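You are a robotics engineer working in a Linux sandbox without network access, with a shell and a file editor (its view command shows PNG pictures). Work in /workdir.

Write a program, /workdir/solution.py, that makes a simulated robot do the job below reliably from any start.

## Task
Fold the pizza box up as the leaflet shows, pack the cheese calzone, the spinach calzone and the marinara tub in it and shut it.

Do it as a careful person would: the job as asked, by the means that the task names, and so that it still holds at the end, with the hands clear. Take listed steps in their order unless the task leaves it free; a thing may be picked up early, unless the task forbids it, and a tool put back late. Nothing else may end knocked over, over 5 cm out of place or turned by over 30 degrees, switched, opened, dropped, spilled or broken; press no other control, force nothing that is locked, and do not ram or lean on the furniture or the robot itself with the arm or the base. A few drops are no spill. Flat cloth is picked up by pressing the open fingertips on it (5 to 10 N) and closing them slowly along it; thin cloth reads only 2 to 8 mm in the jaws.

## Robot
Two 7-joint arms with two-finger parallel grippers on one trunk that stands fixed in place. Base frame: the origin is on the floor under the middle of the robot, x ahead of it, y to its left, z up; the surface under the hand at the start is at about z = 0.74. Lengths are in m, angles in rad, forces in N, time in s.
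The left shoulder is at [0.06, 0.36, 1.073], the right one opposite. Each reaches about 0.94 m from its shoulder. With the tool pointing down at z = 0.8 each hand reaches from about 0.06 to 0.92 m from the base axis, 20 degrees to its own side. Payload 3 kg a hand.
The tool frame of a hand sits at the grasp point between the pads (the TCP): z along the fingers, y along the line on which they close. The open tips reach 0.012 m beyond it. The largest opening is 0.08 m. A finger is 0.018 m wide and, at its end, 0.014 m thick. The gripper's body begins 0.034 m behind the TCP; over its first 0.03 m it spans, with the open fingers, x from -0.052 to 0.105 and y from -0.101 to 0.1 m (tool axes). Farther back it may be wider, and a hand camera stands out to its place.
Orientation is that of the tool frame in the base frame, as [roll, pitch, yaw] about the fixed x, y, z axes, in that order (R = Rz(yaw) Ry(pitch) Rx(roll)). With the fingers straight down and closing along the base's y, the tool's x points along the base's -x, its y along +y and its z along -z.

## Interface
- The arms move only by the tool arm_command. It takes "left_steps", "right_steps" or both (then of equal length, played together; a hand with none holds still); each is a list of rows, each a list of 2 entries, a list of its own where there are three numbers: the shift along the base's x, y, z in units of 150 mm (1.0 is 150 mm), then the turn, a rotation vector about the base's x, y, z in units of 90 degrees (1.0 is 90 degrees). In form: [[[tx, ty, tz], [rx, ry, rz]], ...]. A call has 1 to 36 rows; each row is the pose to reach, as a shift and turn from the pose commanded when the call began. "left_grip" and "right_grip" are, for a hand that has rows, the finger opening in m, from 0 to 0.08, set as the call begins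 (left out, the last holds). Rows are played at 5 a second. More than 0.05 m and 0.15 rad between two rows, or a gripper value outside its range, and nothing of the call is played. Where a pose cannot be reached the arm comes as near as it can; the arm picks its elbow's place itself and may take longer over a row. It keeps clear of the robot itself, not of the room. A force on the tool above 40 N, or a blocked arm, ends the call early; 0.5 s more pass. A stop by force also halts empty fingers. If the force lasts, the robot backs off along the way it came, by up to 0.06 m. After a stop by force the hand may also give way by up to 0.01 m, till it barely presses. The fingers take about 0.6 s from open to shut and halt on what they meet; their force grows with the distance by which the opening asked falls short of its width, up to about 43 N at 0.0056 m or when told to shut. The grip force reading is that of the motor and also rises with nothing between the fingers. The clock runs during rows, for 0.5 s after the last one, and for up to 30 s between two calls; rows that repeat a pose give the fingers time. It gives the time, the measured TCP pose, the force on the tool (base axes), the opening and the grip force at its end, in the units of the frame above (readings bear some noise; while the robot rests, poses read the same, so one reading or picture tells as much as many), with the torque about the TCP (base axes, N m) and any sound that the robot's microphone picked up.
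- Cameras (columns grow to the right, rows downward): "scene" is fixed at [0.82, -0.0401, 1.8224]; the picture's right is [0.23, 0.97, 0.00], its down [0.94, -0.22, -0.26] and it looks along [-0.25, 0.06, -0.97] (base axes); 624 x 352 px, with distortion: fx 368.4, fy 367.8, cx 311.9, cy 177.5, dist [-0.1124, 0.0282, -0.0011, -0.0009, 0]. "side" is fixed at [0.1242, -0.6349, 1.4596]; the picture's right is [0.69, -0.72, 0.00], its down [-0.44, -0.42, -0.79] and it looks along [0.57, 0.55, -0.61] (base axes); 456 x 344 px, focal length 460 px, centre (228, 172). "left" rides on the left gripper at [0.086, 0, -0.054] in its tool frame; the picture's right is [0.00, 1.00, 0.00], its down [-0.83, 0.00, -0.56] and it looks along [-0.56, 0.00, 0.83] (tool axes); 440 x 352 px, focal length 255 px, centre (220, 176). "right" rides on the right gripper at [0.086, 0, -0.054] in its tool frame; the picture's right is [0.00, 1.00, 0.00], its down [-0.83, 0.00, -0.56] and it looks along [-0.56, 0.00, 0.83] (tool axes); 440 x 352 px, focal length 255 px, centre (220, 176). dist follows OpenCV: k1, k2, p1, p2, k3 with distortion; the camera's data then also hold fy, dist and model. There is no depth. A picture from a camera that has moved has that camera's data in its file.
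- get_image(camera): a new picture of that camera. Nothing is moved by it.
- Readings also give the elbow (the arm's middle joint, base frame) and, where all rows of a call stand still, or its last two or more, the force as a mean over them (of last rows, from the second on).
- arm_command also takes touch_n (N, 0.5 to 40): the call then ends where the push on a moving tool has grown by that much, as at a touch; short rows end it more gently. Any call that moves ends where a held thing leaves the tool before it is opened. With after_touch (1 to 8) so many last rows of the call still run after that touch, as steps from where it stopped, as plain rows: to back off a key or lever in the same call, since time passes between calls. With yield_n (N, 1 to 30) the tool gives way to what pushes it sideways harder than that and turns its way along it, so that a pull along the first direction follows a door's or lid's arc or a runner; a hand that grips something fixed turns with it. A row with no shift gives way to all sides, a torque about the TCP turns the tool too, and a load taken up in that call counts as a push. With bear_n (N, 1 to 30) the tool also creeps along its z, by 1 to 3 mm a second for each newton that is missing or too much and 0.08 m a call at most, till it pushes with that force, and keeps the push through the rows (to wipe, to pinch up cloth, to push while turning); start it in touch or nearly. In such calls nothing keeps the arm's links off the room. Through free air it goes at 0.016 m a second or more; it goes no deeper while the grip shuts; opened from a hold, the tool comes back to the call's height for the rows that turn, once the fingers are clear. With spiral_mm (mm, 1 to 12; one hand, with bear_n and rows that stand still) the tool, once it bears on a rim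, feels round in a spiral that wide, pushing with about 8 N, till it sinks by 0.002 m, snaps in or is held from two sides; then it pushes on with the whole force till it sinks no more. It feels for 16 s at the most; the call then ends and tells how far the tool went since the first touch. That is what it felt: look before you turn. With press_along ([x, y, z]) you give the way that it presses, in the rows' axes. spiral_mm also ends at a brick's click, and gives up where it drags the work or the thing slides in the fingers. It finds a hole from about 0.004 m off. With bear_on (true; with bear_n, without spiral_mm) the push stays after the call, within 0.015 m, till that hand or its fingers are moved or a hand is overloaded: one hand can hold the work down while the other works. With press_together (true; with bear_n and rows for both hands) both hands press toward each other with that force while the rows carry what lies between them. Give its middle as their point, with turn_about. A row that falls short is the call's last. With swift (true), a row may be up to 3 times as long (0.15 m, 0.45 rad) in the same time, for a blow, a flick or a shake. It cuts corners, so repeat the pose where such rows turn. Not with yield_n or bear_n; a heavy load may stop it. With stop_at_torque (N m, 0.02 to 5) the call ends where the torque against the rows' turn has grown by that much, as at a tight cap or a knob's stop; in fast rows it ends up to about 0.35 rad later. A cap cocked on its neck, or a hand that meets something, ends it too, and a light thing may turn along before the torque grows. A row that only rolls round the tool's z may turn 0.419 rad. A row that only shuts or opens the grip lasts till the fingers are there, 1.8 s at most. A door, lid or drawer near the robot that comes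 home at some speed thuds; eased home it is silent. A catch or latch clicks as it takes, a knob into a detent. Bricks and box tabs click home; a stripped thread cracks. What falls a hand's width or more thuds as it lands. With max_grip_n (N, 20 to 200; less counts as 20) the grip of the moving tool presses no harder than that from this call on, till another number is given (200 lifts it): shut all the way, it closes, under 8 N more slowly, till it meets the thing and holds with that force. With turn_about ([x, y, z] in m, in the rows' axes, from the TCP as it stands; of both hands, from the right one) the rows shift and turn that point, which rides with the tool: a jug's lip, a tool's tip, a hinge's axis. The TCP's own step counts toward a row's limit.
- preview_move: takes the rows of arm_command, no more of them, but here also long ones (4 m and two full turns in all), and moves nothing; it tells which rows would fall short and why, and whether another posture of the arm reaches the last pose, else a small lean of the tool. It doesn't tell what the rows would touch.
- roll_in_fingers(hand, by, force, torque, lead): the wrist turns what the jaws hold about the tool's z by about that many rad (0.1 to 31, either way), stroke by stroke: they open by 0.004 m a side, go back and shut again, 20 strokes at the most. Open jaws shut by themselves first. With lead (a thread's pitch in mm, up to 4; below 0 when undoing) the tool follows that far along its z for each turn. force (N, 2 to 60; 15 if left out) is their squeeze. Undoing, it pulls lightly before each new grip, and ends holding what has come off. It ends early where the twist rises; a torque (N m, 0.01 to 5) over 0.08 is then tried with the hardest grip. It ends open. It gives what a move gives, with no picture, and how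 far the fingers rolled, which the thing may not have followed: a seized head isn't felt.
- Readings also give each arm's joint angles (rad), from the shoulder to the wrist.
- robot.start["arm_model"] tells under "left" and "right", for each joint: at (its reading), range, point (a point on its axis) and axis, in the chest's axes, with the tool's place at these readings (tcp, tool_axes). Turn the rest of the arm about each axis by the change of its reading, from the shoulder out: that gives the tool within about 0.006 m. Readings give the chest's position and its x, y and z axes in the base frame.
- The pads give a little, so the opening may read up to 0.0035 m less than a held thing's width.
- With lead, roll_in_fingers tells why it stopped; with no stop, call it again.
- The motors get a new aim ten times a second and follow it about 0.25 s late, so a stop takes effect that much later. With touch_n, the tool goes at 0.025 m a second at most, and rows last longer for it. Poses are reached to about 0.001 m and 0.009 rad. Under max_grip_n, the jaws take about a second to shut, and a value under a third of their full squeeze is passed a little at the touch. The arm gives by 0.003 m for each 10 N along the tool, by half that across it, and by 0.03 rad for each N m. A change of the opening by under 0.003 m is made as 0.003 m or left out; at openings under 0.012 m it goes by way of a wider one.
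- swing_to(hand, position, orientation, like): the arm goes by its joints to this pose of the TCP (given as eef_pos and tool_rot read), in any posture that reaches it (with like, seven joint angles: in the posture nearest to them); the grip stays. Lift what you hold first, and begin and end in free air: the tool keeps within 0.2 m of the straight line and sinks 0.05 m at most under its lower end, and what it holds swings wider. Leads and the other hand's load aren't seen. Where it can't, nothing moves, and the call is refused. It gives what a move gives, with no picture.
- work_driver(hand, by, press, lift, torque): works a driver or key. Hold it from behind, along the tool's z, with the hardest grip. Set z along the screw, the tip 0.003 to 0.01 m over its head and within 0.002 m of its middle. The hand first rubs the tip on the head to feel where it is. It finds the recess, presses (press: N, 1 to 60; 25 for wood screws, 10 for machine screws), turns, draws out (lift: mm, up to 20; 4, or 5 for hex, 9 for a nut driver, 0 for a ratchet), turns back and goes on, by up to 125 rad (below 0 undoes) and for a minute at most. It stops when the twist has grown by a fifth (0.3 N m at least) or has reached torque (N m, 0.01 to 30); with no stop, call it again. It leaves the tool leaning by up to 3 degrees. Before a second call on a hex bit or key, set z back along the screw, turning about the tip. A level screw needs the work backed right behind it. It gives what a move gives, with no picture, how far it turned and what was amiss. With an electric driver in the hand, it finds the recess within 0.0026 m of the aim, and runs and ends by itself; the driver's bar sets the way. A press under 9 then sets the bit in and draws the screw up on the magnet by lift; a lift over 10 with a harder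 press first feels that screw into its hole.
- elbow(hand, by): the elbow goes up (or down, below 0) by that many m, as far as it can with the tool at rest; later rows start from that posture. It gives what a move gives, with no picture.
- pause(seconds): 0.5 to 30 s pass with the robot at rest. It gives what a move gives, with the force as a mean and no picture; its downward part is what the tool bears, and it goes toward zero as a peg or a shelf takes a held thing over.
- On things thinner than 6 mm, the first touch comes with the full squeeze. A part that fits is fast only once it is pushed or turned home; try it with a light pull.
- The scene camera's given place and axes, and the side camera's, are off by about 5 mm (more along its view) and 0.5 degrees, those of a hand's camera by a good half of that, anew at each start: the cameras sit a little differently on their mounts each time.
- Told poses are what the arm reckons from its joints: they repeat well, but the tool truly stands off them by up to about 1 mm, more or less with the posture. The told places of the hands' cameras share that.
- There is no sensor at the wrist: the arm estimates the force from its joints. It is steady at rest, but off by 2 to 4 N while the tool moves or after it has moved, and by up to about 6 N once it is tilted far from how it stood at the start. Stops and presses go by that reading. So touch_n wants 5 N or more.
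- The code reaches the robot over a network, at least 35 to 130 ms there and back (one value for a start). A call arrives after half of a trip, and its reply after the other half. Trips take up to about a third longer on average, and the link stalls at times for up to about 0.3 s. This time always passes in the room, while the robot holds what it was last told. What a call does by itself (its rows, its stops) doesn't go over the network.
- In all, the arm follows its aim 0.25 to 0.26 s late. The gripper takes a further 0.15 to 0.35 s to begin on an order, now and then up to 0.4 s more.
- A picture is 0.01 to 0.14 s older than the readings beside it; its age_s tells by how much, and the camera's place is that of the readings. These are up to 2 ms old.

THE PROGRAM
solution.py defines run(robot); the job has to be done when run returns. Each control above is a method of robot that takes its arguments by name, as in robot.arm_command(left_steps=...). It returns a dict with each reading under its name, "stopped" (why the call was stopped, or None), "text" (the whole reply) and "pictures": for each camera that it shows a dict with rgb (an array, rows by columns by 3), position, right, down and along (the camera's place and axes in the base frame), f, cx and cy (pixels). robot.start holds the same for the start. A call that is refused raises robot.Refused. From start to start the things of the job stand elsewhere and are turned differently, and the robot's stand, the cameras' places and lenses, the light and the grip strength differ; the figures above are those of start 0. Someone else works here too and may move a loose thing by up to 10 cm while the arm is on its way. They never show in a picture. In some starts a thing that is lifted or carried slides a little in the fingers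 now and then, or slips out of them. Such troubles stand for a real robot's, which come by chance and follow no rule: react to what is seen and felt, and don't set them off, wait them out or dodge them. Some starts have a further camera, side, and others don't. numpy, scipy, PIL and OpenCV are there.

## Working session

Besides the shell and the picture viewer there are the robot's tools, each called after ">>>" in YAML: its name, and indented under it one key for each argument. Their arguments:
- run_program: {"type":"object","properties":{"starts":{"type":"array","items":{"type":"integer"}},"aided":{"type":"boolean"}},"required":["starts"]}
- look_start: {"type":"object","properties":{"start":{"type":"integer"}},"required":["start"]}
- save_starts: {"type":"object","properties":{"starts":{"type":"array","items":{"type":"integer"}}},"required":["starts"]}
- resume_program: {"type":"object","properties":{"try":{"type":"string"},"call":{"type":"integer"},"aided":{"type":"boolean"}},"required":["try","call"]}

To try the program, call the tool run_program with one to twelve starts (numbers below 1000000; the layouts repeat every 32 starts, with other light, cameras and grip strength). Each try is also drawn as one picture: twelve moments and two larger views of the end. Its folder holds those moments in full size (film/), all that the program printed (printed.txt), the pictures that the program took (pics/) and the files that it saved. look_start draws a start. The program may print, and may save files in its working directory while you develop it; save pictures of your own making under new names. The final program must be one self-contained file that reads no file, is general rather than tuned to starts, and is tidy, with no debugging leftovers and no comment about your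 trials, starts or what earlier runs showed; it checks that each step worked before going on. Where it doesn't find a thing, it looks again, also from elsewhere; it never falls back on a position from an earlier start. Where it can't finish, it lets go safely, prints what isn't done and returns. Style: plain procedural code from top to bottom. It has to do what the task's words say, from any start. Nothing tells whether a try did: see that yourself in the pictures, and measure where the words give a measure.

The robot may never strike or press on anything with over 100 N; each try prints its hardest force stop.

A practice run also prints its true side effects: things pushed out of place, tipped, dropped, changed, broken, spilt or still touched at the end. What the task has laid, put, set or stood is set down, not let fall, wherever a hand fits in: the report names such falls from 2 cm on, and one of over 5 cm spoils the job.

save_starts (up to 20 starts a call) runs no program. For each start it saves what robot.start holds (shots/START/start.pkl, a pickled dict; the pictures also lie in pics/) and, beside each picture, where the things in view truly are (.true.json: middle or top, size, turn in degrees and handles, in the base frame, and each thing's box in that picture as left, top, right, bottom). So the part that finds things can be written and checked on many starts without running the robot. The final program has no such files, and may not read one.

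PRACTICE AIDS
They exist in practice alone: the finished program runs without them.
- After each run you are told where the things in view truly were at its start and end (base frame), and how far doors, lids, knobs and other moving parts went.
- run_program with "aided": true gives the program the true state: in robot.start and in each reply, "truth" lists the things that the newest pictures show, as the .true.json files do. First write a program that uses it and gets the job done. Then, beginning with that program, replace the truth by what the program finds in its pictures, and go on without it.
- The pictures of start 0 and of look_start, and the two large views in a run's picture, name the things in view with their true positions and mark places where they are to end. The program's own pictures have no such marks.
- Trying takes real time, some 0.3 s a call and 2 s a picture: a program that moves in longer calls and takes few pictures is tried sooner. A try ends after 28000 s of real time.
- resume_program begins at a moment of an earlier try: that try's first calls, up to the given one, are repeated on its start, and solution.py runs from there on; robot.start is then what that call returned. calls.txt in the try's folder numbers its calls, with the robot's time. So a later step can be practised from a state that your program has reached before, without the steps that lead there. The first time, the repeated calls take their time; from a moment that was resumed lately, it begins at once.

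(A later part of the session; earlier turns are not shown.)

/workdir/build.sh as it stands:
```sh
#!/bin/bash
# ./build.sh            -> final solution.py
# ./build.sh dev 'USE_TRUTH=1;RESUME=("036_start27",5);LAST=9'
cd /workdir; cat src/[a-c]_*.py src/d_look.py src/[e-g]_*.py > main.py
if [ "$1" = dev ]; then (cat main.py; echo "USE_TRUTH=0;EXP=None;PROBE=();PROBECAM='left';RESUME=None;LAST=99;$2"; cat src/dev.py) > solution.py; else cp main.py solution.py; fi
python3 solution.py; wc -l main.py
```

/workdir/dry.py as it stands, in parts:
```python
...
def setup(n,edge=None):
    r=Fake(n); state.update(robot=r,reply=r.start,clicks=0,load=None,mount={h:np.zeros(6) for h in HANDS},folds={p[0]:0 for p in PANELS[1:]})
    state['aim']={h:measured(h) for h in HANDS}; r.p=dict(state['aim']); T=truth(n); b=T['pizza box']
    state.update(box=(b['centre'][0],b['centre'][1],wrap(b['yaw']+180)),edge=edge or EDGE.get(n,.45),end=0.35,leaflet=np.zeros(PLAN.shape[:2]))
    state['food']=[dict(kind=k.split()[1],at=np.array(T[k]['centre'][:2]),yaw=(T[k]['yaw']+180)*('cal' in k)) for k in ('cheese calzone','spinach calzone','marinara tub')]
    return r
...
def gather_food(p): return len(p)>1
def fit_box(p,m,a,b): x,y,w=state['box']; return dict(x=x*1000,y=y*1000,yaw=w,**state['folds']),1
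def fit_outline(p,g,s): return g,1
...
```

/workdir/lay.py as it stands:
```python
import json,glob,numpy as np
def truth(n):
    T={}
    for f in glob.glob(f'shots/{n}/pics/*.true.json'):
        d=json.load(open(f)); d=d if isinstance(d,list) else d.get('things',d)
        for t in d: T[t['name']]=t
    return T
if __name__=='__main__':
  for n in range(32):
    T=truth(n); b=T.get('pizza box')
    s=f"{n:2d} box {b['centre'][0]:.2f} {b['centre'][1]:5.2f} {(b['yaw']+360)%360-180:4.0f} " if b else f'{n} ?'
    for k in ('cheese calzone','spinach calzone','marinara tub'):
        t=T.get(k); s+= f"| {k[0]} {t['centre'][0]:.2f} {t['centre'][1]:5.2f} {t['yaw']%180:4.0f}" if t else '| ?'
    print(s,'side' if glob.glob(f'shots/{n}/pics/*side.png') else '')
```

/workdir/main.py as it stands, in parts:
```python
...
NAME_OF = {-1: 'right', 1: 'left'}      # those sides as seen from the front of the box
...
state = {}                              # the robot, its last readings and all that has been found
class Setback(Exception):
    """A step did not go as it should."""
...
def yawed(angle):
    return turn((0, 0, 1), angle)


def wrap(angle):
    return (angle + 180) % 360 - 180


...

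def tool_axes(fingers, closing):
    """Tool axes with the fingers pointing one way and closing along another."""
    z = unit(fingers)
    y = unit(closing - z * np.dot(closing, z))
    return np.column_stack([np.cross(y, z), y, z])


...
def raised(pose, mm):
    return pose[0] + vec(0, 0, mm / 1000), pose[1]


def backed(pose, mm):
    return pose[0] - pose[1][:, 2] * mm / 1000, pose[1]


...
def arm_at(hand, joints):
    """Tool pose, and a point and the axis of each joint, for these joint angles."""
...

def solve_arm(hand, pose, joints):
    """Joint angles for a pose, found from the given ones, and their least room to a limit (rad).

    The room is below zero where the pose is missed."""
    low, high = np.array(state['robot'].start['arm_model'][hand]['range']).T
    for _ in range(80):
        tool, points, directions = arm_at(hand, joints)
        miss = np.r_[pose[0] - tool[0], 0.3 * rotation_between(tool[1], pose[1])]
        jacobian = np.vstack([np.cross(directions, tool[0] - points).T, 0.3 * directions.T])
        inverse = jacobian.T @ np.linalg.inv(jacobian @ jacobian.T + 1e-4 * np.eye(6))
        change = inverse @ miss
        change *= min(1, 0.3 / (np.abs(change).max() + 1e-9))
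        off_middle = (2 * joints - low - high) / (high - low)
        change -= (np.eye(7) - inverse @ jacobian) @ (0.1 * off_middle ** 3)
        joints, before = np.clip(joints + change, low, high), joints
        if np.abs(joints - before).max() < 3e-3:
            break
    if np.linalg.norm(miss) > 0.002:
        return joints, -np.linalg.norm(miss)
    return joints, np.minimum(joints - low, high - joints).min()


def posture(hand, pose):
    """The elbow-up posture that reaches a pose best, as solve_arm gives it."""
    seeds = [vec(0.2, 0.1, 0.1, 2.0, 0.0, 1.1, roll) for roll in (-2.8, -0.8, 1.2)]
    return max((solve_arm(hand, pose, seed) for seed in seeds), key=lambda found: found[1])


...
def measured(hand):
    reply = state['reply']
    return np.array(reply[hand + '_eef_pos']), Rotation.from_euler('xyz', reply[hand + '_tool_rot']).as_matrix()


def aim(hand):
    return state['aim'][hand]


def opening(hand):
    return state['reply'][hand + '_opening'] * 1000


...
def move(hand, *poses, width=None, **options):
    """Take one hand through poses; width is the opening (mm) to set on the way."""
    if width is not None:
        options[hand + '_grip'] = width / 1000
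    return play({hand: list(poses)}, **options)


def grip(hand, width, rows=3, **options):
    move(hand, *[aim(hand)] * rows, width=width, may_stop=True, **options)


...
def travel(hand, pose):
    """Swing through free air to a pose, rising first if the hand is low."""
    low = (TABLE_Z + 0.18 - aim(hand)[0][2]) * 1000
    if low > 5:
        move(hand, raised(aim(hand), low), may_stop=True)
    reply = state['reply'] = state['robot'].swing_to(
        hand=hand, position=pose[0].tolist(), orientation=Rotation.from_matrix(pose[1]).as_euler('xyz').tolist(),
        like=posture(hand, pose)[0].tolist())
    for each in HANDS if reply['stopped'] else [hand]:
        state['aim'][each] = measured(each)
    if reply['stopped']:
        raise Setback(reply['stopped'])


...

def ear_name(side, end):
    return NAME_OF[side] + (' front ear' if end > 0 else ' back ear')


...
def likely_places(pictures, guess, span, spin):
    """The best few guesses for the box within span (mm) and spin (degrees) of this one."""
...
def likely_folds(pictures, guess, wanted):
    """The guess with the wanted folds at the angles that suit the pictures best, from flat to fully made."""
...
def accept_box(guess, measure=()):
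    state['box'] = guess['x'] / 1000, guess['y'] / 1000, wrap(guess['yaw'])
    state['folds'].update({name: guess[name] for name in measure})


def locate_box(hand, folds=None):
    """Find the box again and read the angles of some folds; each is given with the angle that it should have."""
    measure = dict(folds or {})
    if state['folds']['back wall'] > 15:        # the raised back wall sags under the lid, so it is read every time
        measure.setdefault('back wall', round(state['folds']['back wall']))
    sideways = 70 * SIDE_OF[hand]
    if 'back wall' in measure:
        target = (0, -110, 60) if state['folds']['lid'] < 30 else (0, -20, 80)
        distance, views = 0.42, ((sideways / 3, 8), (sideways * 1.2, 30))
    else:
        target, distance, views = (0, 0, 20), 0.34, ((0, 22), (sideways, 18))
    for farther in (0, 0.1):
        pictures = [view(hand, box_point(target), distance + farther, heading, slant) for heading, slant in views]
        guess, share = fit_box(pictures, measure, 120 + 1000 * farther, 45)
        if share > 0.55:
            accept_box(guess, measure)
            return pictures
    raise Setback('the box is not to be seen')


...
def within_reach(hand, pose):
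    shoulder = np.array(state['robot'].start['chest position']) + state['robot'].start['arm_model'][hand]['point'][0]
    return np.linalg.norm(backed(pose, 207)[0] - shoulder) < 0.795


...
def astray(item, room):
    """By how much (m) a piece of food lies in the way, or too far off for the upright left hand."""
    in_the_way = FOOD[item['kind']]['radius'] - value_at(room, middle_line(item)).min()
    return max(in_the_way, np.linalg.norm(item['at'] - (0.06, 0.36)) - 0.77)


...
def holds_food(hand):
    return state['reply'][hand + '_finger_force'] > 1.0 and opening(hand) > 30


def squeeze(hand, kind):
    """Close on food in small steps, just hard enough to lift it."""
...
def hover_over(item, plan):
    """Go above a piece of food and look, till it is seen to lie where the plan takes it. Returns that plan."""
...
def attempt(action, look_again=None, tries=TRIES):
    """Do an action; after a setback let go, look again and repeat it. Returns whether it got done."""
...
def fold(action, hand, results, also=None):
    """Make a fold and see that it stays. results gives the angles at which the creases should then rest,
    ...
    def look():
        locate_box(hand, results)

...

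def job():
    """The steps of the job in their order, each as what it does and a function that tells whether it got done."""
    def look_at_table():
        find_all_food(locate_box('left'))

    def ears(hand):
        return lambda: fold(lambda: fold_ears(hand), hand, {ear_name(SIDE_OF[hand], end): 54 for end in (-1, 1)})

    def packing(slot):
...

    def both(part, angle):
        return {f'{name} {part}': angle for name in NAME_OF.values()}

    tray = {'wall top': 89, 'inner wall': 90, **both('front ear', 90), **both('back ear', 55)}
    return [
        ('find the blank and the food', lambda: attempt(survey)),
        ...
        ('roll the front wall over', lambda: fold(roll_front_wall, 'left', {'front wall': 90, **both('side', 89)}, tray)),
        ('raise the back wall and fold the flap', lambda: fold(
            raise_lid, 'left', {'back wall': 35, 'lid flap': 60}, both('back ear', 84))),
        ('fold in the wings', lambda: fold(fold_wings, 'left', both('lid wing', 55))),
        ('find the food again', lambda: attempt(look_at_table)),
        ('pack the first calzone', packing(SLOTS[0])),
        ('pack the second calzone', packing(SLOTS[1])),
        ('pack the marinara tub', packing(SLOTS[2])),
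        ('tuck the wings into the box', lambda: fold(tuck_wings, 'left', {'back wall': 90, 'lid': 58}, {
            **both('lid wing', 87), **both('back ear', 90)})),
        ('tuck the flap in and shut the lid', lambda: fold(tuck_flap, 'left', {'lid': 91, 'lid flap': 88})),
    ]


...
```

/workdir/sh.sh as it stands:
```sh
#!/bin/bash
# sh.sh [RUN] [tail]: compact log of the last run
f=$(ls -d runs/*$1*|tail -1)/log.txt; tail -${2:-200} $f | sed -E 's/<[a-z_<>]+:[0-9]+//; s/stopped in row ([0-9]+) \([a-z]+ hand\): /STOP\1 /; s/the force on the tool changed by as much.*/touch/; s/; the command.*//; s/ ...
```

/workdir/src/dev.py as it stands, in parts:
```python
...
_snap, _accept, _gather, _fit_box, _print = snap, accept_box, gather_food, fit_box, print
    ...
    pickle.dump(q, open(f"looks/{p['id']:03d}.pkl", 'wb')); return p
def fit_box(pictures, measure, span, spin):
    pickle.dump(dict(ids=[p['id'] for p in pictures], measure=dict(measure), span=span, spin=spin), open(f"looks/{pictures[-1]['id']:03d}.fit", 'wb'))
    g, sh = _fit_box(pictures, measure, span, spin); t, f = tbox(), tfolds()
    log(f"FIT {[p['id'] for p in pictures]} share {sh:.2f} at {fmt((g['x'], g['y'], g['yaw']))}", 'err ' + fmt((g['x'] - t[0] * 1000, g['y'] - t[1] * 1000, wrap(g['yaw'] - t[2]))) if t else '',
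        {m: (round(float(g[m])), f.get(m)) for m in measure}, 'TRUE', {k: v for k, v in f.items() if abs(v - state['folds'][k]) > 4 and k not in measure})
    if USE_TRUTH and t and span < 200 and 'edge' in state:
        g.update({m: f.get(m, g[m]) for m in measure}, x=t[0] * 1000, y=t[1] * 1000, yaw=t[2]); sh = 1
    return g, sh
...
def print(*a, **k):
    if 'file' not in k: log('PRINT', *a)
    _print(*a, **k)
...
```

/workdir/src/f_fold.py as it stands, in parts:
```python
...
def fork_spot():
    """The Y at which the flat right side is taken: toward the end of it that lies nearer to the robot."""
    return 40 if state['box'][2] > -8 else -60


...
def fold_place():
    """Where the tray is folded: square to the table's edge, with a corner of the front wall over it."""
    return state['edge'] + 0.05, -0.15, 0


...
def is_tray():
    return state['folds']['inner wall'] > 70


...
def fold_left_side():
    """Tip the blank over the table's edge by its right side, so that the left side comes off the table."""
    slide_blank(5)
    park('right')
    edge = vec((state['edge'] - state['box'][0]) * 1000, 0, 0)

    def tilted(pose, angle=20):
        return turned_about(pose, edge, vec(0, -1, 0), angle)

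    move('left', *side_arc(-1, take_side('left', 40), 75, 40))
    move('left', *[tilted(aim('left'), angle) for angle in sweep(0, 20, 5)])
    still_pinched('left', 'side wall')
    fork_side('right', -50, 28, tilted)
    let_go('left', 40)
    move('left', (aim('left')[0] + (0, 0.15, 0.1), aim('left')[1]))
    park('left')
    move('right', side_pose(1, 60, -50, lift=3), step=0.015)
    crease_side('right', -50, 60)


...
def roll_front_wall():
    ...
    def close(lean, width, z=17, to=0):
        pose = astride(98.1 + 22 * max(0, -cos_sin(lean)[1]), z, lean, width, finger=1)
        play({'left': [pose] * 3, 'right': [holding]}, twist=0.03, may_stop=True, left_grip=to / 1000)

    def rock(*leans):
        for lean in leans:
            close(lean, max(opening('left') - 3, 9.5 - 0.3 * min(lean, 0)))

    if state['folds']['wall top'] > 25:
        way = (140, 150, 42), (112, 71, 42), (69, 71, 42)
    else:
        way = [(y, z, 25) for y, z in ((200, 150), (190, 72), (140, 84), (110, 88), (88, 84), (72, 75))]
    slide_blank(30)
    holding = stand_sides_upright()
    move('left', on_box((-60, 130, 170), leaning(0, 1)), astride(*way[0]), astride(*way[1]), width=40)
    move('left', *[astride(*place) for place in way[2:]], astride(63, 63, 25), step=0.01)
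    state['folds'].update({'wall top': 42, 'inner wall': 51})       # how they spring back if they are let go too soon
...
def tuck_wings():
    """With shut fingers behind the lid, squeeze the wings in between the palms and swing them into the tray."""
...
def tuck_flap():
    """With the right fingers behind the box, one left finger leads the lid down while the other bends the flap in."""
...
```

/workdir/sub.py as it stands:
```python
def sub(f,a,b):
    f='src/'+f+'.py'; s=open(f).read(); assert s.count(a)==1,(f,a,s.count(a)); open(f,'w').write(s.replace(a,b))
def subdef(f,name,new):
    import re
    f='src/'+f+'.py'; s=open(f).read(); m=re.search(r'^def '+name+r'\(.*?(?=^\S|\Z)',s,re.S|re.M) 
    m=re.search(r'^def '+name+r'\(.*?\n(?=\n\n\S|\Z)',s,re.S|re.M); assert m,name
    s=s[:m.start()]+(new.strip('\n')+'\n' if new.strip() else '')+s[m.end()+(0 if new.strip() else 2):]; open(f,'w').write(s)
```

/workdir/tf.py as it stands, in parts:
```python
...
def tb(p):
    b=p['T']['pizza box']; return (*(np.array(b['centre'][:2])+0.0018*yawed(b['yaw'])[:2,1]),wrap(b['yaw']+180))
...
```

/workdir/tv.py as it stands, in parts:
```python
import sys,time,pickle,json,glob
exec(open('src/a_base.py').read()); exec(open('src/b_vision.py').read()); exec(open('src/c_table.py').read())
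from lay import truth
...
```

```bash
cd /workdir
grep -h -o "stopped in row.*left the tool.*" runs/*/log.txt | head -3; grep -h -o "stopped in row.*held.*" runs/*/log.txt | head -3; cat tf.py; grep -n "left the tool\|held thing" runs/045*/log.txt | cut -c1-250; cat runs/045*/printed.txt
```

```text
stopped in row 3 (left hand): the held thing left the tool;  
stopped in row 2 (left hand): the held thing left the tool;  
stopped in row 4 (left hand): the held thing left the tool;  
stopped in row 3 (left hand): the held thing left the tool;  
stopped in row 2 (left hand): the held thing left the tool;  
stopped in row 4 (left hand): the held thing left the tool;  
# offline refit: python3 tf.py RUN [ids]
exec(open('tv.py').read())
def tb(p):
    b=p['T']['pizza box']; return (*(np.array(b['centre'][:2])+0.0018*yawed(b['yaw'])[:2,1]),wrap(b['yaw']+180))
def refit(run,f,show=False):
    j=pickle.load(open(f,'rb')); P=[look(run,i) for i in j['ids']]; m=j['measure']
    if isinstance(m,list): m={k:int(max(57,state['folds'][k])) for k in m}
    t0=time.time(); g,sh=fit_box(P,m,j['span'],j['spin']); t=tb(P[-1]); F={k[10:]:v['now'] for k,v in P[-1]['T'].items() if 'now' in v}
    print(run[-7:],j['ids'],'st',P[-1]['step'],f"sh {sh:.2f} err {g['x']-t[0]*1000:.1f} {g['y']-t[1]*1000:.1f} {wrap(g['yaw']-t[2]):.1f}",{k:(round(g[k]),F.get(k)) for k in m},f'{time.time()-t0:.1f}s')
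    return P,g
if __name__=='__main__':
    run=sys.argv[1]; ims=[]
    for f in sorted(glob.glob(f'runs/{run}/looks/*.fit')):
        if len(sys.argv)==2 or str(int(f[-7:-4])) in sys.argv[2:]:
            P,g=refit(run,f); ims+=[draw(p,g,1.6) for p in P]
    if len(sys.argv)>2: tile(ims,2)
134:[629] carry:913<pack:962  L(-134.6 85.6 91.7) F(-1.2 2.2 2.2) op51.9/30.5 stopped in row 10 (left hand): the held thing left the tool; the commanded pose is now the measured one
135:PRINT Setback: stopped in row 10 (left hand): the held thing left the tool; the commanded pose is now the measured one
155:[654] carry:912<pack:962  L(-130.3 85.8 30.0) F(1.1 0.5 0.5) op52.1/31.1 stopped in row 1 (left hand): the held thing left the tool; the commanded pose is now the measured one
156:PRINT Setback: stopped in row 1 (left hand): the held thing left the tool; the commanded pose is now the measured one
176:[679] carry:912<pack:962  L(-128.5 83.7 31.4) F(-0.0 2.9 2.1) op52.1/31.4 stopped in row 1 (left hand): the held thing left the tool; the commanded pose is now the measured one
177:PRINT Setback: stopped in row 1 (left hand): the held thing left the tool; the commanded pose is now the measured one
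198:[705] squeeze:871<carry:910  L(-128.7 84.2 23.7) F(0.9 1.2 2.2) op52.1/31.3 stopped in row 1 (left hand): the held thing left the tool; the commanded pose is now the measured one
Setback: the tub is not in the fingers
Setback: stopped in row 10 (left hand): the held thing left the tool; the commanded pose is now the measured one
Setback: stopped in row 1 (left hand): the held thing left the tool; the commanded pose is now the measured one
Setback: stopped in row 1 (left hand): the held thing left the tool; the commanded pose is now the measured one
Setback: the box is not to be seen
Setback: the box is not to be seen
Setback: the box is not to be seen
Not done: tuck the wings into the box
```

```bash
cd /workdir && W=230 ./sh.sh 045 400 | sed -n '/STEP 11/,/STEP 14/p' | grep -v -E 'withdraw:|travel:|view:' | cut -c1-170 | head -120
```

```text
==== STEP 11 call 506 t=1212.8 cpu=5: pack the first calzone 
[508] hover_over:893 L(-308.8 -86.2 91.2) F(-0.4 0.8 0.4) op79.8/0.1
[511] carry:906 L(-313.9 -87.5 46.3) F(-2 2.7 2.9) op79.8/0.1
[512] carry:907 L(-314.3 -88 15.8) F(-0.3 1.2 2.5) op79.8/0
[513] carry:909 L(-314.3 -88 15.9) F(-0.4 1.2 2.5) op79.8/0
[514] squeeze:868 L(-314.3 -88 15.8) F(-0.3 1.2 2.6) op55.6/0
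[515] squeeze:870 L(-314.3 -88 15.8) F(-0.3 1.2 2.6) op49.8/0.1
[516] squeeze:871 L(-314.3 -88 15.9) F(-0.3 1.2 2.6) op45.8/3.2
[518] carry:912 L(-314 -88.1 82.6) F(-0.6 0.7 2) op45.8/3.6
[519] carry:913 L(-35.8 -25.8 87.6) F(-0.9 0.3 -1.3) op45.8/3.6
[522] carry:917 L(-36.3 -25.9 21.6) F(0.9 -1 2.6) op45.8/3.4
[523] carry:919 L(-36.2 -25.8 21.7) F(0.8 -1 3.2) op51.7/0.2
[524] carry:922 L(-36.3 -25.4 111.6) F(-0.2 3.3 1.6) op51.7/0
FIT [10, 11] share 0.86 at (601.6 -27.4 -90.6) err (2.4 -3.5 0.4) {back wall: (27, 26.9)} TRUE {}
FOOD [10, 11] False c(564.7 18.8)-15e(-11.3 9.8)
FOOD [10, 11, 12] True c(695 281.7)-78e(0 -3.3) c(564.7 18.8)-15e(-11.3 9.8) t(798.4 281.2)0e(-1.6 -3.8)
==== STEP 12 call 536 t=1256 cpu=8: pack the second calzone 
[538] hover_over:893 L(-310.9 90.6 92.5) F(0.1 1.8 1.2) op79.8/0.1
[541] carry:906 L(-312.6 90.4 46.9) F(-1.2 1 2.1) op79.8/0.3
[542] carry:907 L(-313.3 90.1 16.4) F(-0.2 1.2 2.9) op79.8/0
[543] carry:909 L(-312.9 90 16.8) F(-0.2 1.2 2.8) op79.8/0
[544] squeeze:868 L(-313 90 16.7) F(-0.2 1.2 2.8) op55.6/0.1
[545] squeeze:870 L(-313 90 16.7) F(-0.1 1.2 2.8) op49.8/0
[546] squeeze:871 L(-313 90 16.7) F(-0.2 1.3 2.6) op41.8/22.7
[548] squeeze:870 L(-313 90 16.7) F(-0.2 1.2 2.9) op48.3/0
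[549] squeeze:871 L(-313 90 16.6) F(-0.3 1.2 2.8) op44.1/1.9
[551] carry:912 L(-313.2 90.4 82.4) F(-0.6 0.8 -0.9) op44.1/1.6
[552] carry:913 L(35.8 -25.5 88) F(-0.1 1.7 -0.7) op44.1/1.9
[555] carry:917 L(35.6 -25.5 22.6) F(1.3 1.8 1.4) op44.1/1.4
[556] carry:919 L(35.7 -25.5 22.7) F(1.6 2.4 1.7) op50/0.2
[557] carry:922 L(35.4 -26.5 112.2) F(0.4 1.8 0.3) op50/0.1
FIT [15, 16] share 0.87 at (601.7 -27.5 -90.6) err (2.5 -3.5 0.4) {back wall: (27, 26.9)} TRUE {}
FOOD [15, 16] False c(574.5 6.3)-2e(-1.5 -2.7) c(573.8 -66.4)-179e(-2.2 -3.4)
FOOD [15, 16, 17] True c(574.5 6.3)-2e(-1.5 -2.7) c(573.8 -66.4)-179e(-2.2 -3.4) t(798.6 282)0e(-1.4 -3)
==== STEP 13 call 569 t=1303.7 cpu=10: pack the marinara tub 
[571] hover_over:893 L(-311.6 193.4 98.4) F(-0.9 1 0.6) op80/0
[574] carry:906 L(-312.8 193.8 53.8) F(-0.5 1.3 0.6) op80/0.2
[575] carry:907 L(-312.7 193.7 23.4) F(-0.8 1.9 1.5) op80/0
[576] carry:909 L(-312.7 193.7 23.6) F(-0.9 2 1.5) op80/0.2
[577] squeeze:868 L(-312.7 193.7 23.6) F(-0.8 1.9 1.5) op63/0
[578] squeeze:870 L(-312.7 193.7 23.6) F(-0.9 2 1.5) op56.9/0.1
[579] squeeze:871 L(-312.7 193.7 23.6) F(-1 2 1.5) op52.1/0
[581] squeeze:870 L(-312.7 193.7 23.6) F(-1 1.9 1.6) op56.1/0
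[582] squeeze:871 L(-312.7 193.7 23.6) F(-0.9 1.9 1.5) op50/0
[584] squeeze:870 L(-312.7 193.7 23.6) F(-1 2 1.6) op54/0
[585] squeeze:871 L(-312.7 193.7 23.6) F(-1 2 1.5) op48.9/0
[587] squeeze:870 L(-312.7 193.7 23.6) F(-1 2 1.5) op52.9/0.1
[588] squeeze:871 L(-312.7 193.7 23.6) F(-1 2.1 1.5) op48.1/0
[590] squeeze:870 L(-312.7 193.7 23.6) F(-1 2 1.5) op51/0
[591] squeeze:871 L(-312.7 193.7 23.6) F(-1 1.9 1.5) op46/0
[593] squeeze:870 L(-312.7 193.7 23.6) F(-0.9 2.1 1.5) op50/0
[594] squeeze:871 L(-312.7 193.7 23.6) F(-0.9 2.1 1.5) op44.9/0
[596] squeeze:870 L(-312.7 193.7 23.6) F(-1 2 1.4) op48.1/0.1
[597] squeeze:871 L(-312.7 193.7 23.6) F(-1 2 1.5) op44.1/0.1
[599] squeeze:870 L(-312.7 193.7 23.6) F(-1 2 1.4) op47/0.1
[600] squeeze:871 L(-312.7 193.7 23.6) F(-1.1 2 1.5) op42/0
PRINT Setback: the tub is not in the fingers
FIT [19, 20] share 0.83 at (601.8 -27.6 -90.6) err (2.6 -3.6 0.4) {back wall: (27, 26.9)} TRUE {}
FOOD [19, 20] False c(574.1 7)-1e(-1.9 -2) c(574.9 -66.9)-179e(-1.1 -3.9)
FOOD [19, 20, 21] True c(574.1 7)-1e(-1.9 -2) c(574.9 -66.9)-179e(-1.1 -3.9) t(748.2 322.6)0e(-0.8 -2.4)
[618] hover_over:893 L(-351.4 142.9 99) F(0.2 2.8 2.2) op80/0
[621] carry:906 L(-352.8 143.8 55.1) F(-1.5 0.5 1.8) op80/0.1
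[622] carry:907 L(-353.1 143.7 23.9) F(-0.1 0.8 1) op80/0.2
[623] carry:909 L(-353.1 143.4 23.8) F(-0.1 0.7 1) op80/0
[624] squeeze:868 L(-353.1 143.5 23.9) F(-0.1 0.7 1) op63/0
[625] squeeze:870 L(-353.1 143.5 23.9) F(-0.1 0.7 1) op56.9/0.2
[626] squeeze:871 L(-353.1 143.5 23.9) F(-0 0.7 1) op52.5/17.5
[628] carry:912 L(-353 143.1 90.6) F(-0 1.8 2.8) op52.5/18
[629] carry:913 L(-134.6 85.6 91.7) F(-1.2 2.2 2.2) op51.9/30.5 STOP10 the held thing l the tool
PRINT Setback: STOP10 the held thing l the tool
FIT [23, 24] share 0.84 at (599.5 -33.4 -92.3) err (2.3 -4.4 -0.3) {back wall: (28, 26.9)} TRUE {}
FOOD [23, 24] True c(573.5 3.4)-4e(-2.5 -0.6) c(573.4 -70.2)178e(-0.6 -3.2) t(691.6 89.1)0e(-1.4 -0.9)
[644] hover_over:893 L(-126.1 86.8 98.9) F(-0.4 2.8 1.7) op79.8/0.1
[647] carry:906 L(-129.4 85.6 53.9) F(-1.7 0.2 2.4) op79.8/0
[648] carry:907 L(-130.2 85.8 24.1) F(-0.2 1.9 1.5) op79.8/0
[649] carry:909 L(-130.3 85.8 24.3) F(-0.2 1.9 1.5) op79.8/0
[650] squeeze:868 L(-130.3 85.8 24.3) F(-0.2 1.9 1.5) op62.8/0
[651] squeeze:870 L(-130.3 85.8 24.3) F(-0.2 1.9 1.4) op56.7/0
[652] squeeze:871 L(-130.1 85.7 24.3) F(-0.2 2 1.5) op52.1/30.9
[654] carry:912 L(-130.3 85.8 30) F(1.1 0.5 0.5) op52.1/31.1 STOP1 the held thing l the tool
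PRINT Setback: STOP1 the held thing l the tool
FIT [26, 27] share 0.84 at (600.3 -32.9 -92.2) err (3.1 -4 -0.2) {back wall: (27, 26.9)} TRUE {}
FOOD [26, 27] True c(573.1 3)-3e(-2.9 -1) c(572.9 -70)-180e(-1.1 -3) t(690.8 88)0e(-0.2 -2)
[669] hover_over:893 L(-124.1 85.2 98.9) F(-0.3 2 2.8) op80/0.1
[672] carry:906 L(-128.8 83.6 53.1) F(-0.1 1 1.3) op80/0
[673] carry:907 L(-129 83.7 23.9) F(0.6 1 3) op80/0
[674] carry:909 L(-128.9 83.7 24.1) F(0.5 1.1 2.9) op80/0.1
[675] squeeze:868 L(-128.9 83.7 24.1) F(0.6 1 3) op63/0.1
[676] squeeze:870 L(-128.9 83.7 24.1) F(0.5 1 3) op56.9/0.1
[677] squeeze:871 L(-128.9 83.7 24.1) F(0.6 1.1 2.8) op52.1/31.1
[679] carry:912 L(-128.5 83.7 31.4) F(-0 2.9 2.1) op52.1/31.4 STOP1 the held thing l the tool
PRINT Setback: STOP1 the held thing l the tool
FIT [29, 30] share 0.82 at (599.7 -33.1 -92.2) err (2.5 -4.2 -0.2) {back wall: (27, 26.9)} TRUE {}
FOOD [29, 30] False c(573.7 2.8)-3e(-2.3 -1.2) c(561 -73.9)-172e(-13 -6.9)
FOOD [29, 30, 31] True c(573.7 2.8)-3e(-2.3 -1.2) c(561 -73.9)-172e(-13 -6.9) t(690 90)0e(0 0)
[697] hover_over:893 L(-127 85.1 98.8) F(-1.4 2.8 2.7) op80/0
[700] carry:906 L(-128.8 84.6 54.6) F(-2.2 1.7 2.6) op80/0
[701] carry:907 L(-128.8 84.3 23.5) F(1 1.2 2.2) op80/0
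[702] carry:909 L(-128.8 84.3 23.7) F(0.9 1.2 2.1) op80/0.1
[703] squeeze:868 L(-128.8 84.2 23.7) F(0.9 1.2 2.2) op63/0.2
[704] squeeze:870 L(-128.8 84.2 23.7) F(0.9 1.2 2.1) op56.9/0.1
[705] squeeze:871 L(-128.7 84.2 23.7) F(0.9 1.2 2.2) op52.1/31.3 STOP1 the held thing l the tool
[707] carry:912 L(-128.9 84.1 89.3) F(-1 2 1.8) op52.1/31.1
[708] carry:913 L(-0.5 50.5 93.2) F(-2.9 1.8 0.2) op52.1/30.9
[711] carry:917 L(-0.1 49.8 27) F(0 2.5 1) op52.1/31.1
[712] carry:919 L(-0.1 49.8 27) F(-0.1 2.5 1.4) op58/0
[713] carry:922 L(0.3 49.6 116.9) F(-1.7 1.1 1.3) op58/0
FIT [34, 35] share 0.86 at (599.6 -33.2 -92.3) err (2.4 -4.3 -0.3) {back wall: (27, 26.9)} TRUE {}
FOOD [34, 35] True c(567.6 3.5)-6e(-8.4 -0.5) c(563.3 -73.9)-172e(-10.7 -6.9) t(650.4 -38.8)0e(-0.6 -2.8)
==== STEP 14 call 722 t=1508.2 cpu=20: tuck the wings into the box 
```

```bash
cd /workdir && cat > p.py <<'EOF'
from sub import *
subdef('e_food','carry','''
def bring(hand, kind, pose, **options):
    """Take held food to a pose, going on if it has only shifted in the fingers. Returns whether it touched something."""
    for _ in range(4):
        stopped = move(hand, pose, may_stop=True, **options)
        if not holds_food(hand):
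            raise Setback(f'the {kind} has slipped out')
        if not stopped or 'left the tool' not in state['reply']['stopped']:
            return stopped
    raise Setback(f'the {kind} keeps shifting in the fingers')


def carry(item, plan):
    """Pick up a piece of food, take it where the plan says and set it down."""
    kind = item['kind']
    hand, width, path, goal = hover_over(item, plan)
    move(hand, raised(path[0], 75), raised(path[0], 30), width=width)
    if move(hand, path[0], touch_n=7) and aim(hand)[0][2] > path[0][0][2] + 0.003:
        raise Setback(f'the fingers met something at the {kind}')
    move(hand, path[0])
    squeeze(hand, kind)
    state['load'] = hand
    for pose in [raised(path[0], 8)] + path[1:-1]:
        if bring(hand, kind, pose, step=0.03) or np.linalg.norm(aim(hand)[0] - pose[0]) > 0.004:
            raise Setback(f'the {kind} was held up on its way')
    if bring(hand, kind, path[-1], touch_n=7) and aim(hand)[0][2] > path[-1][0][2] + 0.012:
        raise Setback(f'the {kind} met something on its way down')
    grip(hand, opening(hand) + 6, max_grip_n=200)
    state['load'] = None
    item.update(goal)
    move(hand, raised(path[-1], 90))
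''')
sub('e_food','''    shoulder = np.array(state['robot'].start['chest position']) + state['robot'].start['arm_model'][hand]['point'][0]
    return np.linalg.norm(backed(pose, 207)[0] - shoulder) < 0.795''','''    return np.linalg.norm(backed(pose, 207)[0] - shoulder(hand)) < 0.795''')
sub('e_food','''np.linalg.norm(item['at'] - (0.06, 0.36)) - 0.77)''','''np.linalg.norm(item['at'] - shoulder('left')[:2]) - 0.77)''')
sub('a_base','''def solve_arm(''','''def shoulder(hand):
    return arm_at(hand, np.zeros(7))[1][0]


def solve_arm(''')
sub('a_base','''    return np.array(reply[hand + '_eef_pos']), Rotation''','''    return np.array(reply[hand + '_eef_pos']), Rotation''')
sub('a_base','''def tool_axes(''','''def roll_pitch_yaw(axes):
    yaw = np.arctan2(axes[1, 0], axes[0, 0])
    rest = yawed(-np.degrees(yaw)) @ axes
    return [float(np.arctan2(-rest[1, 2], rest[1, 1])), float(np.arctan2(-rest[2, 0], rest[0, 0])), float(yaw)]


def tool_axes(''')
sub('a_base','''hand=hand, position=pose[0].tolist(), orientation=Rotation.from_matrix(pose[1]).as_euler('xyz').tolist(),
        like=posture(hand, pose)[0].tolist())''','''hand=hand, position=pose[0].tolist(), orientation=roll_pitch_yaw(pose[1]), like=posture(hand, pose)[0].tolist())''')
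subdef('b_vision','fit_box','''
def fit_box(pictures, measure, span, spin, shape=None):
    """The box's place and folds that suit the pictures best, and the share of its outline that fits.

    The search begins from the known folds, but for those that shape gives."""
    x, y, yaw = state['box']
    folds = {**state['folds'], **(shape or {})}
    guess = {'x': x * 1000, 'y': y * 1000, 'yaw': yaw, **folds}
    spreads = {'x': 20, 'y': 20, 'yaw': 5, **{name: 2 for name, angle in folds.items() if angle}}
    fits = [fit_outline(pictures, place, spreads) for place in likely_places(pictures, guess, span, spin)]
    guess, share = max(fits, key=lambda fit: fit[1])
    if not measure:
        return guess, share
    guess = likely_folds(pictures, {**guess, **folds}, measure)
    return fit_outline(pictures, guess, {**spreads, **dict.fromkeys(measure, 6)}, (4, 3, 2, 2))
''')
sub('b_vision','''def ear_name(''','''def both(part, angle):
    return {f'{name} {part}': angle for name in NAME_OF.values()}


def ear_name(''')
sub('g_run','''    def both(part, angle):
        return {f'{name} {part}': angle for name in NAME_OF.values()}

''','')
sub('d_look','''def locate_box(hand, folds=None):
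    """Find the box again and read the angles of some folds; each is given with the angle that it should have."""''','''def locate_box(hand, folds=None, shapes=({},)):
    """Find the box again and read the angles of some folds; each is given with the angle that it should have.

    shapes lists the ways in which the box may stand, each as the angles that differ from the known ones."""''')
sub('d_look','''        guess, share = fit_box(pictures, measure, 120 + 1000 * farther, 45)
        if share > 0.55:
            accept_box(guess, measure)
            return pictures
    raise Setback('the box is not to be seen')
''','''        fits = [(*fit_box(pictures, measure, 120 + 1000 * farther, 45, shape), shape) for shape in shapes]
        guess, share, shape = max(fits, key=lambda fit: fit[1])
        if share > 0.55:
            accept_box(guess, [*measure, *shape])
            return pictures
    raise Setback('the box is not to be seen')


def look_at_lid():
    """Find the box again, whether its lid is shut, is held ajar by its wings or has sprung open."""
    locate_box('left', {'back wall': 90, 'lid': 90}, [
        {'back wall': back, 'lid': lid, 'lid flap': flap, **both('lid wing', wings), **both('back ear', 88)}
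        for back, lid, flap, wings in ((90, 91, 88, 88), (90, 58, 60, 87), (50, 35, 65, 62), (25, 5, 60, 58))])
''')
sub('g_run','''def job():''','''def wings_are_in():
    return state['folds']['back wall'] > 78 and state['folds']['back wall'] + state['folds']['lid'] > 135


def lower_lid():
    """Bring the lid down till its wings are inside the tray, and see that they hold it there."""
    if not wings_are_in():
        tuck_wings()
        state['folds'].update({'back wall': 90, 'lid': 58})
        look_at_lid()
    if not wings_are_in():
        raise Setback('the wings have not stayed in the tray')


def shut_lid():
    """Tuck in the flap and see that the lid stays down, which it only does with the flap inside."""
    def is_shut():
        return wings_are_in() and state['folds']['back wall'] + state['folds']['lid'] > 175

    lower_lid()
    if not is_shut():
        tuck_flap()
        look_at_lid()
    if not is_shut():
        raise Setback('the lid has not stayed shut')


def job():''')
sub('g_run','''lambda: fold(tuck_wings, 'left', {'back wall': 90, 'lid': 58}, {
            **both('lid wing', 87), **both('back ear', 90)})),''','''lambda: attempt(lower_lid, look_at_lid)),''')
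sub('g_run','''lambda: fold(tuck_flap, 'left', {'lid': 91, 'lid flap': 88})),''','''lambda: attempt(shut_lid, look_at_lid)),''')
s=open('src/dev.py').read()
s=s.replace("def fit_box(pictures, measure, span, spin):","def fit_box(pictures, measure, span, spin, shape=None):").replace("_fit_box(pictures, measure, span, spin)","_fit_box(pictures, measure, span, spin, shape)")
open('src/dev.py','w').write(s)
s=open('dry.py').read().replace("def fit_box(p,m,a,b):","def fit_box(p,m,a,b,sh=None):"); open('dry.py','w').write(s)
EOF
PYTHONPATH=. python3 p.py; ./build.sh; cat > t4.py <<'EOF'
exec(open('tf.py').read().split("if __name__=='__main__':\n    run")[0])
for run,ids in (('055_start27',(1,2)),('055_start27',(5,6)),('056_start27',(1,2)),('053_start27',(1,2))):
    P=[look(run,i) for i in ids]; t=tb(P[-1]); F={k[10:]:v['now'] for k,v in P[-1]['T'].items() if 'now' in v}
    print(run,ids,{k:F[k] for k in ('back wall','lid','left lid wing')})
    for back, lid, flap, wings in ((90, 91, 88, 88), (90, 58, 60, 87), (50, 35, 65, 62), (25, 5, 60, 58)):
        t0=time.time()
        g,sh=fit_box(P,{'back wall':90,'lid':90},120,45,{'back wall': back, 'lid': lid, 'lid flap': flap, **both('lid wing', wings), **both('back ear', 88)})
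        print(f"  sh {sh:.2f} err {g['x']-t[0]*1000:.1f} {g['y']-t[1]*1000:.1f} {wrap(g['yaw']-t[2]):.1f}",round(g['back wall']),round(g['lid']),round(g['left lid wing']),f'{time.time()-t0:.1f}s')
for a in ((1,2,3),(0.3,np.pi/2,1.),(-2,-np.pi/2,.4),(3,0.1,-3)):
    R=Rotation.from_euler('xyz',a).as_matrix(); print(np.abs(Rotation.from_euler('xyz',roll_pitch_yaw(R)).as_matrix()-R).max())
EOF
python3 t4.py
```

```text
1611 main.py
055_start27 (1, 2) {'back wall': 45.6, 'lid': 37.7, 'left lid wing': 65.7}
  sh 0.74 err 2.5 -5.0 -0.0 91 86 88 2.1s
  sh 0.15 err -129.0 -92.4 -47.4 85 57 87 2.0s
  sh 0.78 err 3.2 -4.6 -0.6 45 38 63 2.2s
  sh 0.71 err 3.1 -4.6 -0.6 45 38 59 2.1s
055_start27 (5, 6) {'back wall': 5.8, 'lid': 26.4, 'left lid wing': 65.5}
  sh 0.30 err -52.8 -4.4 -0.6 93 87 88 2.0s
  sh 0.27 err -50.1 -7.2 -0.7 89 89 87 2.1s
  sh 0.24 err 29.1 55.7 -0.4 16 35 62 2.2s
  sh 0.71 err 1.8 -5.0 -0.0 17 6 58 2.3s
056_start27 (1, 2) {'back wall': 89.8, 'lid': 92.3, 'left lid wing': 88.0}
  sh 0.91 err 1.7 -3.0 -0.5 88 93 88 2.1s
  sh 0.54 err 2.2 -4.6 -0.1 34 60 87 2.1s
  sh 0.55 err 2.5 -4.7 -0.2 11 37 62 2.2s
  sh 0.54 err 2.6 -4.6 -0.2 24 3 58 2.1s
053_start27 (1, 2) {'back wall': 89.8, 'lid': 57.8, 'left lid wing': 87.2}
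  sh 0.67 err 1.3 -2.7 -0.2 90 57 88 2.0s
  sh 0.85 err 1.4 -2.6 -0.2 90 57 87 2.0s
  sh 0.20 err 41.1 -35.8 -0.0 50 40 62 2.1s
  sh 0.17 err 21.6 -31.4 -19.2 32 5 58 2.1s
1.1102230246251565e-16
4.440892098500626e-16
2.220446049250313e-16
2.7755575615628914e-17
```

```bash
cd /workdir && cat > dryall.py <<'EOF'
exec(open('dry.py').read().split("if __name__")[0])
from multiprocessing import Pool
def look_at_lid():
    state['folds'].update({'back wall':90,'lid':91 if state.get('flap') else 58})
_tf=tuck_flap
def tuck_flap(): _tf(); state['flap']=1
def one(n):
    r=setup(n); state['flap']=0; out=[]
    for i,(what,step) in list(enumerate(job()))[1:]:
        state['clicks']=5
        if i==7:
            state['folds'].update({'front wall':90,'left side':89,'right side':89,'wall top':86,'inner wall':93}); continue
        try: ok=step()
        except Exception as x: ok=repr(x)
        w={k:float(v) for k,v in r.warn.items() if v<0.1 or k[1]=='wrists'}
        if w or ok is not True: out.append((i,ok,w))
        r.warn={}
    return n,out
with Pool(8) as p:
    for n,out in p.imap(one,range(32)): print(n,out)
EOF
nproc; time python3 dryall.py 2>&1 | cut -c1-330
```

```text
2
Setback: the calzone is not in its place in the box
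Setback: the calzone is not in its place in the box
Setback: the calzone is not in its place in the box
Setback: the calzone is not in its place in the box
Setback: the calzone is not in its place in the box
Setback: the calzone is not in its place in the box
Setback: the calzone is not in its place in the box
Setback: the calzone is not in its place in the box
Setback: the calzone is not in its place in the box
Setback: the calzone is not in its place in the box
Setback: the calzone is not in its place in the box
Setback: the calzone is not in its place in the box
0 [(8, True, {('raise_lid:1390', 'wrists'): 0.182}), (14, True, {('tuck_wings:1444', 'left'): 0.033, ('tuck_wings:1444', 'right'): 0.032, ('swing:1439', 'left'): 0.083, ('swing:1439', 'right'): 0.083})]
1 [(2, True, {('fork_side:1150', 'left'): 0.072, ('fork_side:1151', 'left'): 0.048, ('fork_side:1152', 'left'): 0.055, ('fork_side:1153', 'left'): 0.055, ('fork_side:1154', 'left'): 0.055, ('pinch:243', 'left'): 0.056}), (8, True, {('raise_lid:1390', 'wrists'): 0.182}), (14, True, {('tuck_wings:1444', 'left'): 0.034, ('tuck_wing
2 [(8, True, {('raise_lid:1390', 'wrists'): 0.182}), (14, True, {('tuck_wings:1444', 'left'): 0.034, ('tuck_wings:1444', 'right'): 0.033, ('swing:1439', 'left'): 0.084, ('swing:1439', 'right'): 0.083})]
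3 [(8, True, {('raise_lid:1390', 'wrists'): 0.182}), (14, True, {('tuck_wings:1444', 'left'): 0.093, ('tuck_wings:1444', 'right'): 0.093})]
4 [(1, True, {('park:280', 'right'): 0.099}), (8, True, {('raise_lid:1390', 'wrists'): 0.182}), (14, True, {('tuck_wings:1444', 'left'): 0.033, ('tuck_wings:1444', 'right'): 0.033, ('swing:1439', 'left'): 0.084, ('swing:1439', 'right'): 0.083})]
5 [(8, True, {('raise_lid:1390', 'wrists'): 0.182}), (14, True, {('tuck_wings:1444', 'left'): 0.094, ('tuck_wings:1444', 'right'): 0.092})]
6 [(1, True, {('bring:929', 'left'): -0.036, ('carry:952', 'left'): -0.026, ('carry:955', 'left'): -0.043, ('table_view:662', 'left'): -0.046}), (8, True, {('raise_lid:1390', 'wrists'): 0.182}), (14, True, {('tuck_wings:1444', 'left'): 0.034, ('tuck_wings:1444', 'right'): 0.033, ('swing:1439', 'left'): 0.084, ('swing:1439', 'rig
7 [(8, True, {('raise_lid:1390', 'wrists'): 0.182}), (11, False, {}), (12, False, {}), (14, True, {('tuck_wings:1444', 'left'): 0.034, ('tuck_wings:1444', 'right'): 0.033, ('swing:1439', 'left'): 0.084, ('swing:1439', 'right'): 0.083})]
8 [(8, True, {('raise_lid:1390', 'wrists'): 0.182}), (14, True, {('tuck_wings:1444', 'left'): 0.032, ('tuck_wings:1444', 'right'): 0.032, ('swing:1439', 'left'): 0.083, ('swing:1439', 'right'): 0.083})]
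9 [(8, True, {('raise_lid:1390', 'wrists'): 0.182}), (14, True, {('tuck_wings:1444', 'left'): 0.033, ('tuck_wings:1444', 'right'): 0.033, ('swing:1439', 'left'): 0.084, ('swing:1439', 'right'): 0.083})]
10 [(8, True, {('raise_lid:1390', 'wrists'): 0.182}), (14, True, {('tuck_wings:1444', 'left'): 0.093, ('tuck_wings:1444', 'right'): 0.093})]
11 [(8, True, {('raise_lid:1390', 'wrists'): 0.182}), (14, True, {('tuck_wings:1444', 'left'): 0.093, ('tuck_wings:1444', 'right'): 0.093})]
12 [(8, True, {('raise_lid:1390', 'wrists'): 0.182}), (14, True, {('tuck_wings:1444', 'left'): 0.093, ('tuck_wings:1444', 'right'): 0.092})]
13 [(8, True, {('raise_lid:1390', 'wrists'): 0.182}), (14, True, {('tuck_wings:1444', 'left'): 0.033, ('tuck_wings:1444', 'right'): 0.033, ('swing:1439', 'left'): 0.083, ('swing:1439', 'right'): 0.083})]
14 [(8, True, {('raise_lid:1390', 'wrists'): 0.182}), (14, True, {('tuck_wings:1444', 'left'): 0.092, ('tuck_wings:1444', 'right'): 0.093})]
15 [(8, True, {('raise_lid:1390', 'wrists'): 0.182}), (14, True, {('tuck_wings:1444', 'left'): 0.093, ('tuck_wings:1444', 'right'): 0.092})]
16 [(8, True, {('raise_lid:1390', 'wrists'): 0.182}), (14, True, {('tuck_wings:1444', 'left'): 0.033, ('tuck_wings:1444', 'right'): 0.033, ('swing:1439', 'left'): 0.083, ('swing:1439', 'right'): 0.083})]
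17 [(8, True, {('raise_lid:1390', 'wrists'): 0.182}), (14, True, {('tuck_wings:1444', 'left'): 0.033, ('tuck_wings:1444', 'right'): 0.033, ('swing:1439', 'left'): 0.083, ('swing:1439', 'right'): 0.083})]
18 [(8, True, {('raise_lid:1390', 'wrists'): 0.182}), (14, True, {('tuck_wings:1444', 'left'): 0.033, ('tuck_wings:1444', 'right'): 0.032, ('swing:1439', 'left'): 0.083, ('swing:1439', 'right'): 0.082})]
19 [(8, True, {('raise_lid:1390', 'wrists'): 0.182}), (14, True, {('tuck_wings:1444', 'left'): 0.094, ('tuck_wings:1444', 'right'): 0.093})]
20 [(8, True, {('raise_lid:1390', 'wrists'): 0.182}), (14, True, {('tuck_wings:1444', 'left'): 0.093, ('tuck_wings:1444', 'right'): 0.093})]
21 [(8, True, {('raise_lid:1390', 'wrists'): 0.182}), (14, True, {('tuck_wings:1444', 'left'): 0.093, ('tuck_wings:1444', 'right'): 0.092})]
22 [(8, True, {('raise_lid:1390', 'wrists'): 0.182}), (14, True, {('tuck_wings:1444', 'left'): 0.093, ('tuck_wings:1444', 'right'): 0.092})]
23 [(8, True, {('raise_lid:1390', 'wrists'): 0.182}), (14, True, {('tuck_wings:1444', 'left'): 0.032, ('tuck_wings:1444', 'right'): 0.032, ('swing:1439', 'left'): 0.083, ('swing:1439', 'right'): 0.082})]
24 [(8, True, {('raise_lid:1390', 'wrists'): 0.182}), (14, True, {('tuck_wings:1444', 'left'): 0.033, ('tuck_wings:1444', 'right'): 0.032, ('swing:1439', 'left'): 0.083, ('swing:1439', 'right'): 0.083})]
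25 [(8, True, {('raise_lid:1390', 'wrists'): 0.182}), (14, True, {('tuck_wings:1444', 'left'): 0.034, ('tuck_wings:1444', 'right'): 0.033, ('swing:1439', 'left'): 0.084, ('swing:1439', 'right'): 0.083})]
26 [(8, True, {('raise_lid:1390', 'wrists'): 0.182}), (14, True, {('tuck_wings:1444', 'left'): 0.033, ('tuck_wings:1444', 'right'): 0.032, ('swing:1439', 'left'): 0.084, ('swing:1439', 'right'): 0.083})]
27 [(8, True, {('raise_lid:1390', 'wrists'): 0.182}), (14, True, {('tuck_wings:1444', 'left'): 0.034, ('tuck_wings:1444', 'right'): 0.033, ('swing:1439', 'left'): 0.084, ('swing:1439', 'right'): 0.083})]
28 [(8, True, {('raise_lid:1390', 'wrists'): 0.182}), (14, True, {('tuck_wings:1444', 'left'): 0.033, ('tuck_wings:1444', 'right'): 0.032, ('swing:1439', 'left'): 0.084, ('swing:1439', 'right'): 0.083})]
29 [(8, True, {('raise_lid:1390', 'wrists'): 0.182}), (14, True, {('tuck_wings:1444', 'left'): 0.033, ('tuck_wings:1444', 'right'): 0.032, ('swing:1439', 'left'): 0.083, ('swing:1439', 'right'): 0.082})]
30 [(8, True, {('raise_lid:1390', 'wrists'): 0.182}), (14, True, {('tuck_wings:1444', 'left'): 0.033, ('tuck_wings:1444', 'right'): 0.032, ('swing:1439', 'left'): 0.084, ('swing:1439', 'right'): 0.083})]
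31 [(8, True, {('raise_lid:1390', 'wrists'): 0.182}), (14, True, {('tuck_wings:1444', 'left'): 0.033, ('tuck_wings:1444', 'right'): 0.033, ('swing:1439', 'left'): 0.084, ('swing:1439', 'right'): 0.083})]
real	5m48.698s
user	9m55.426s
sys	0m1.700s
```

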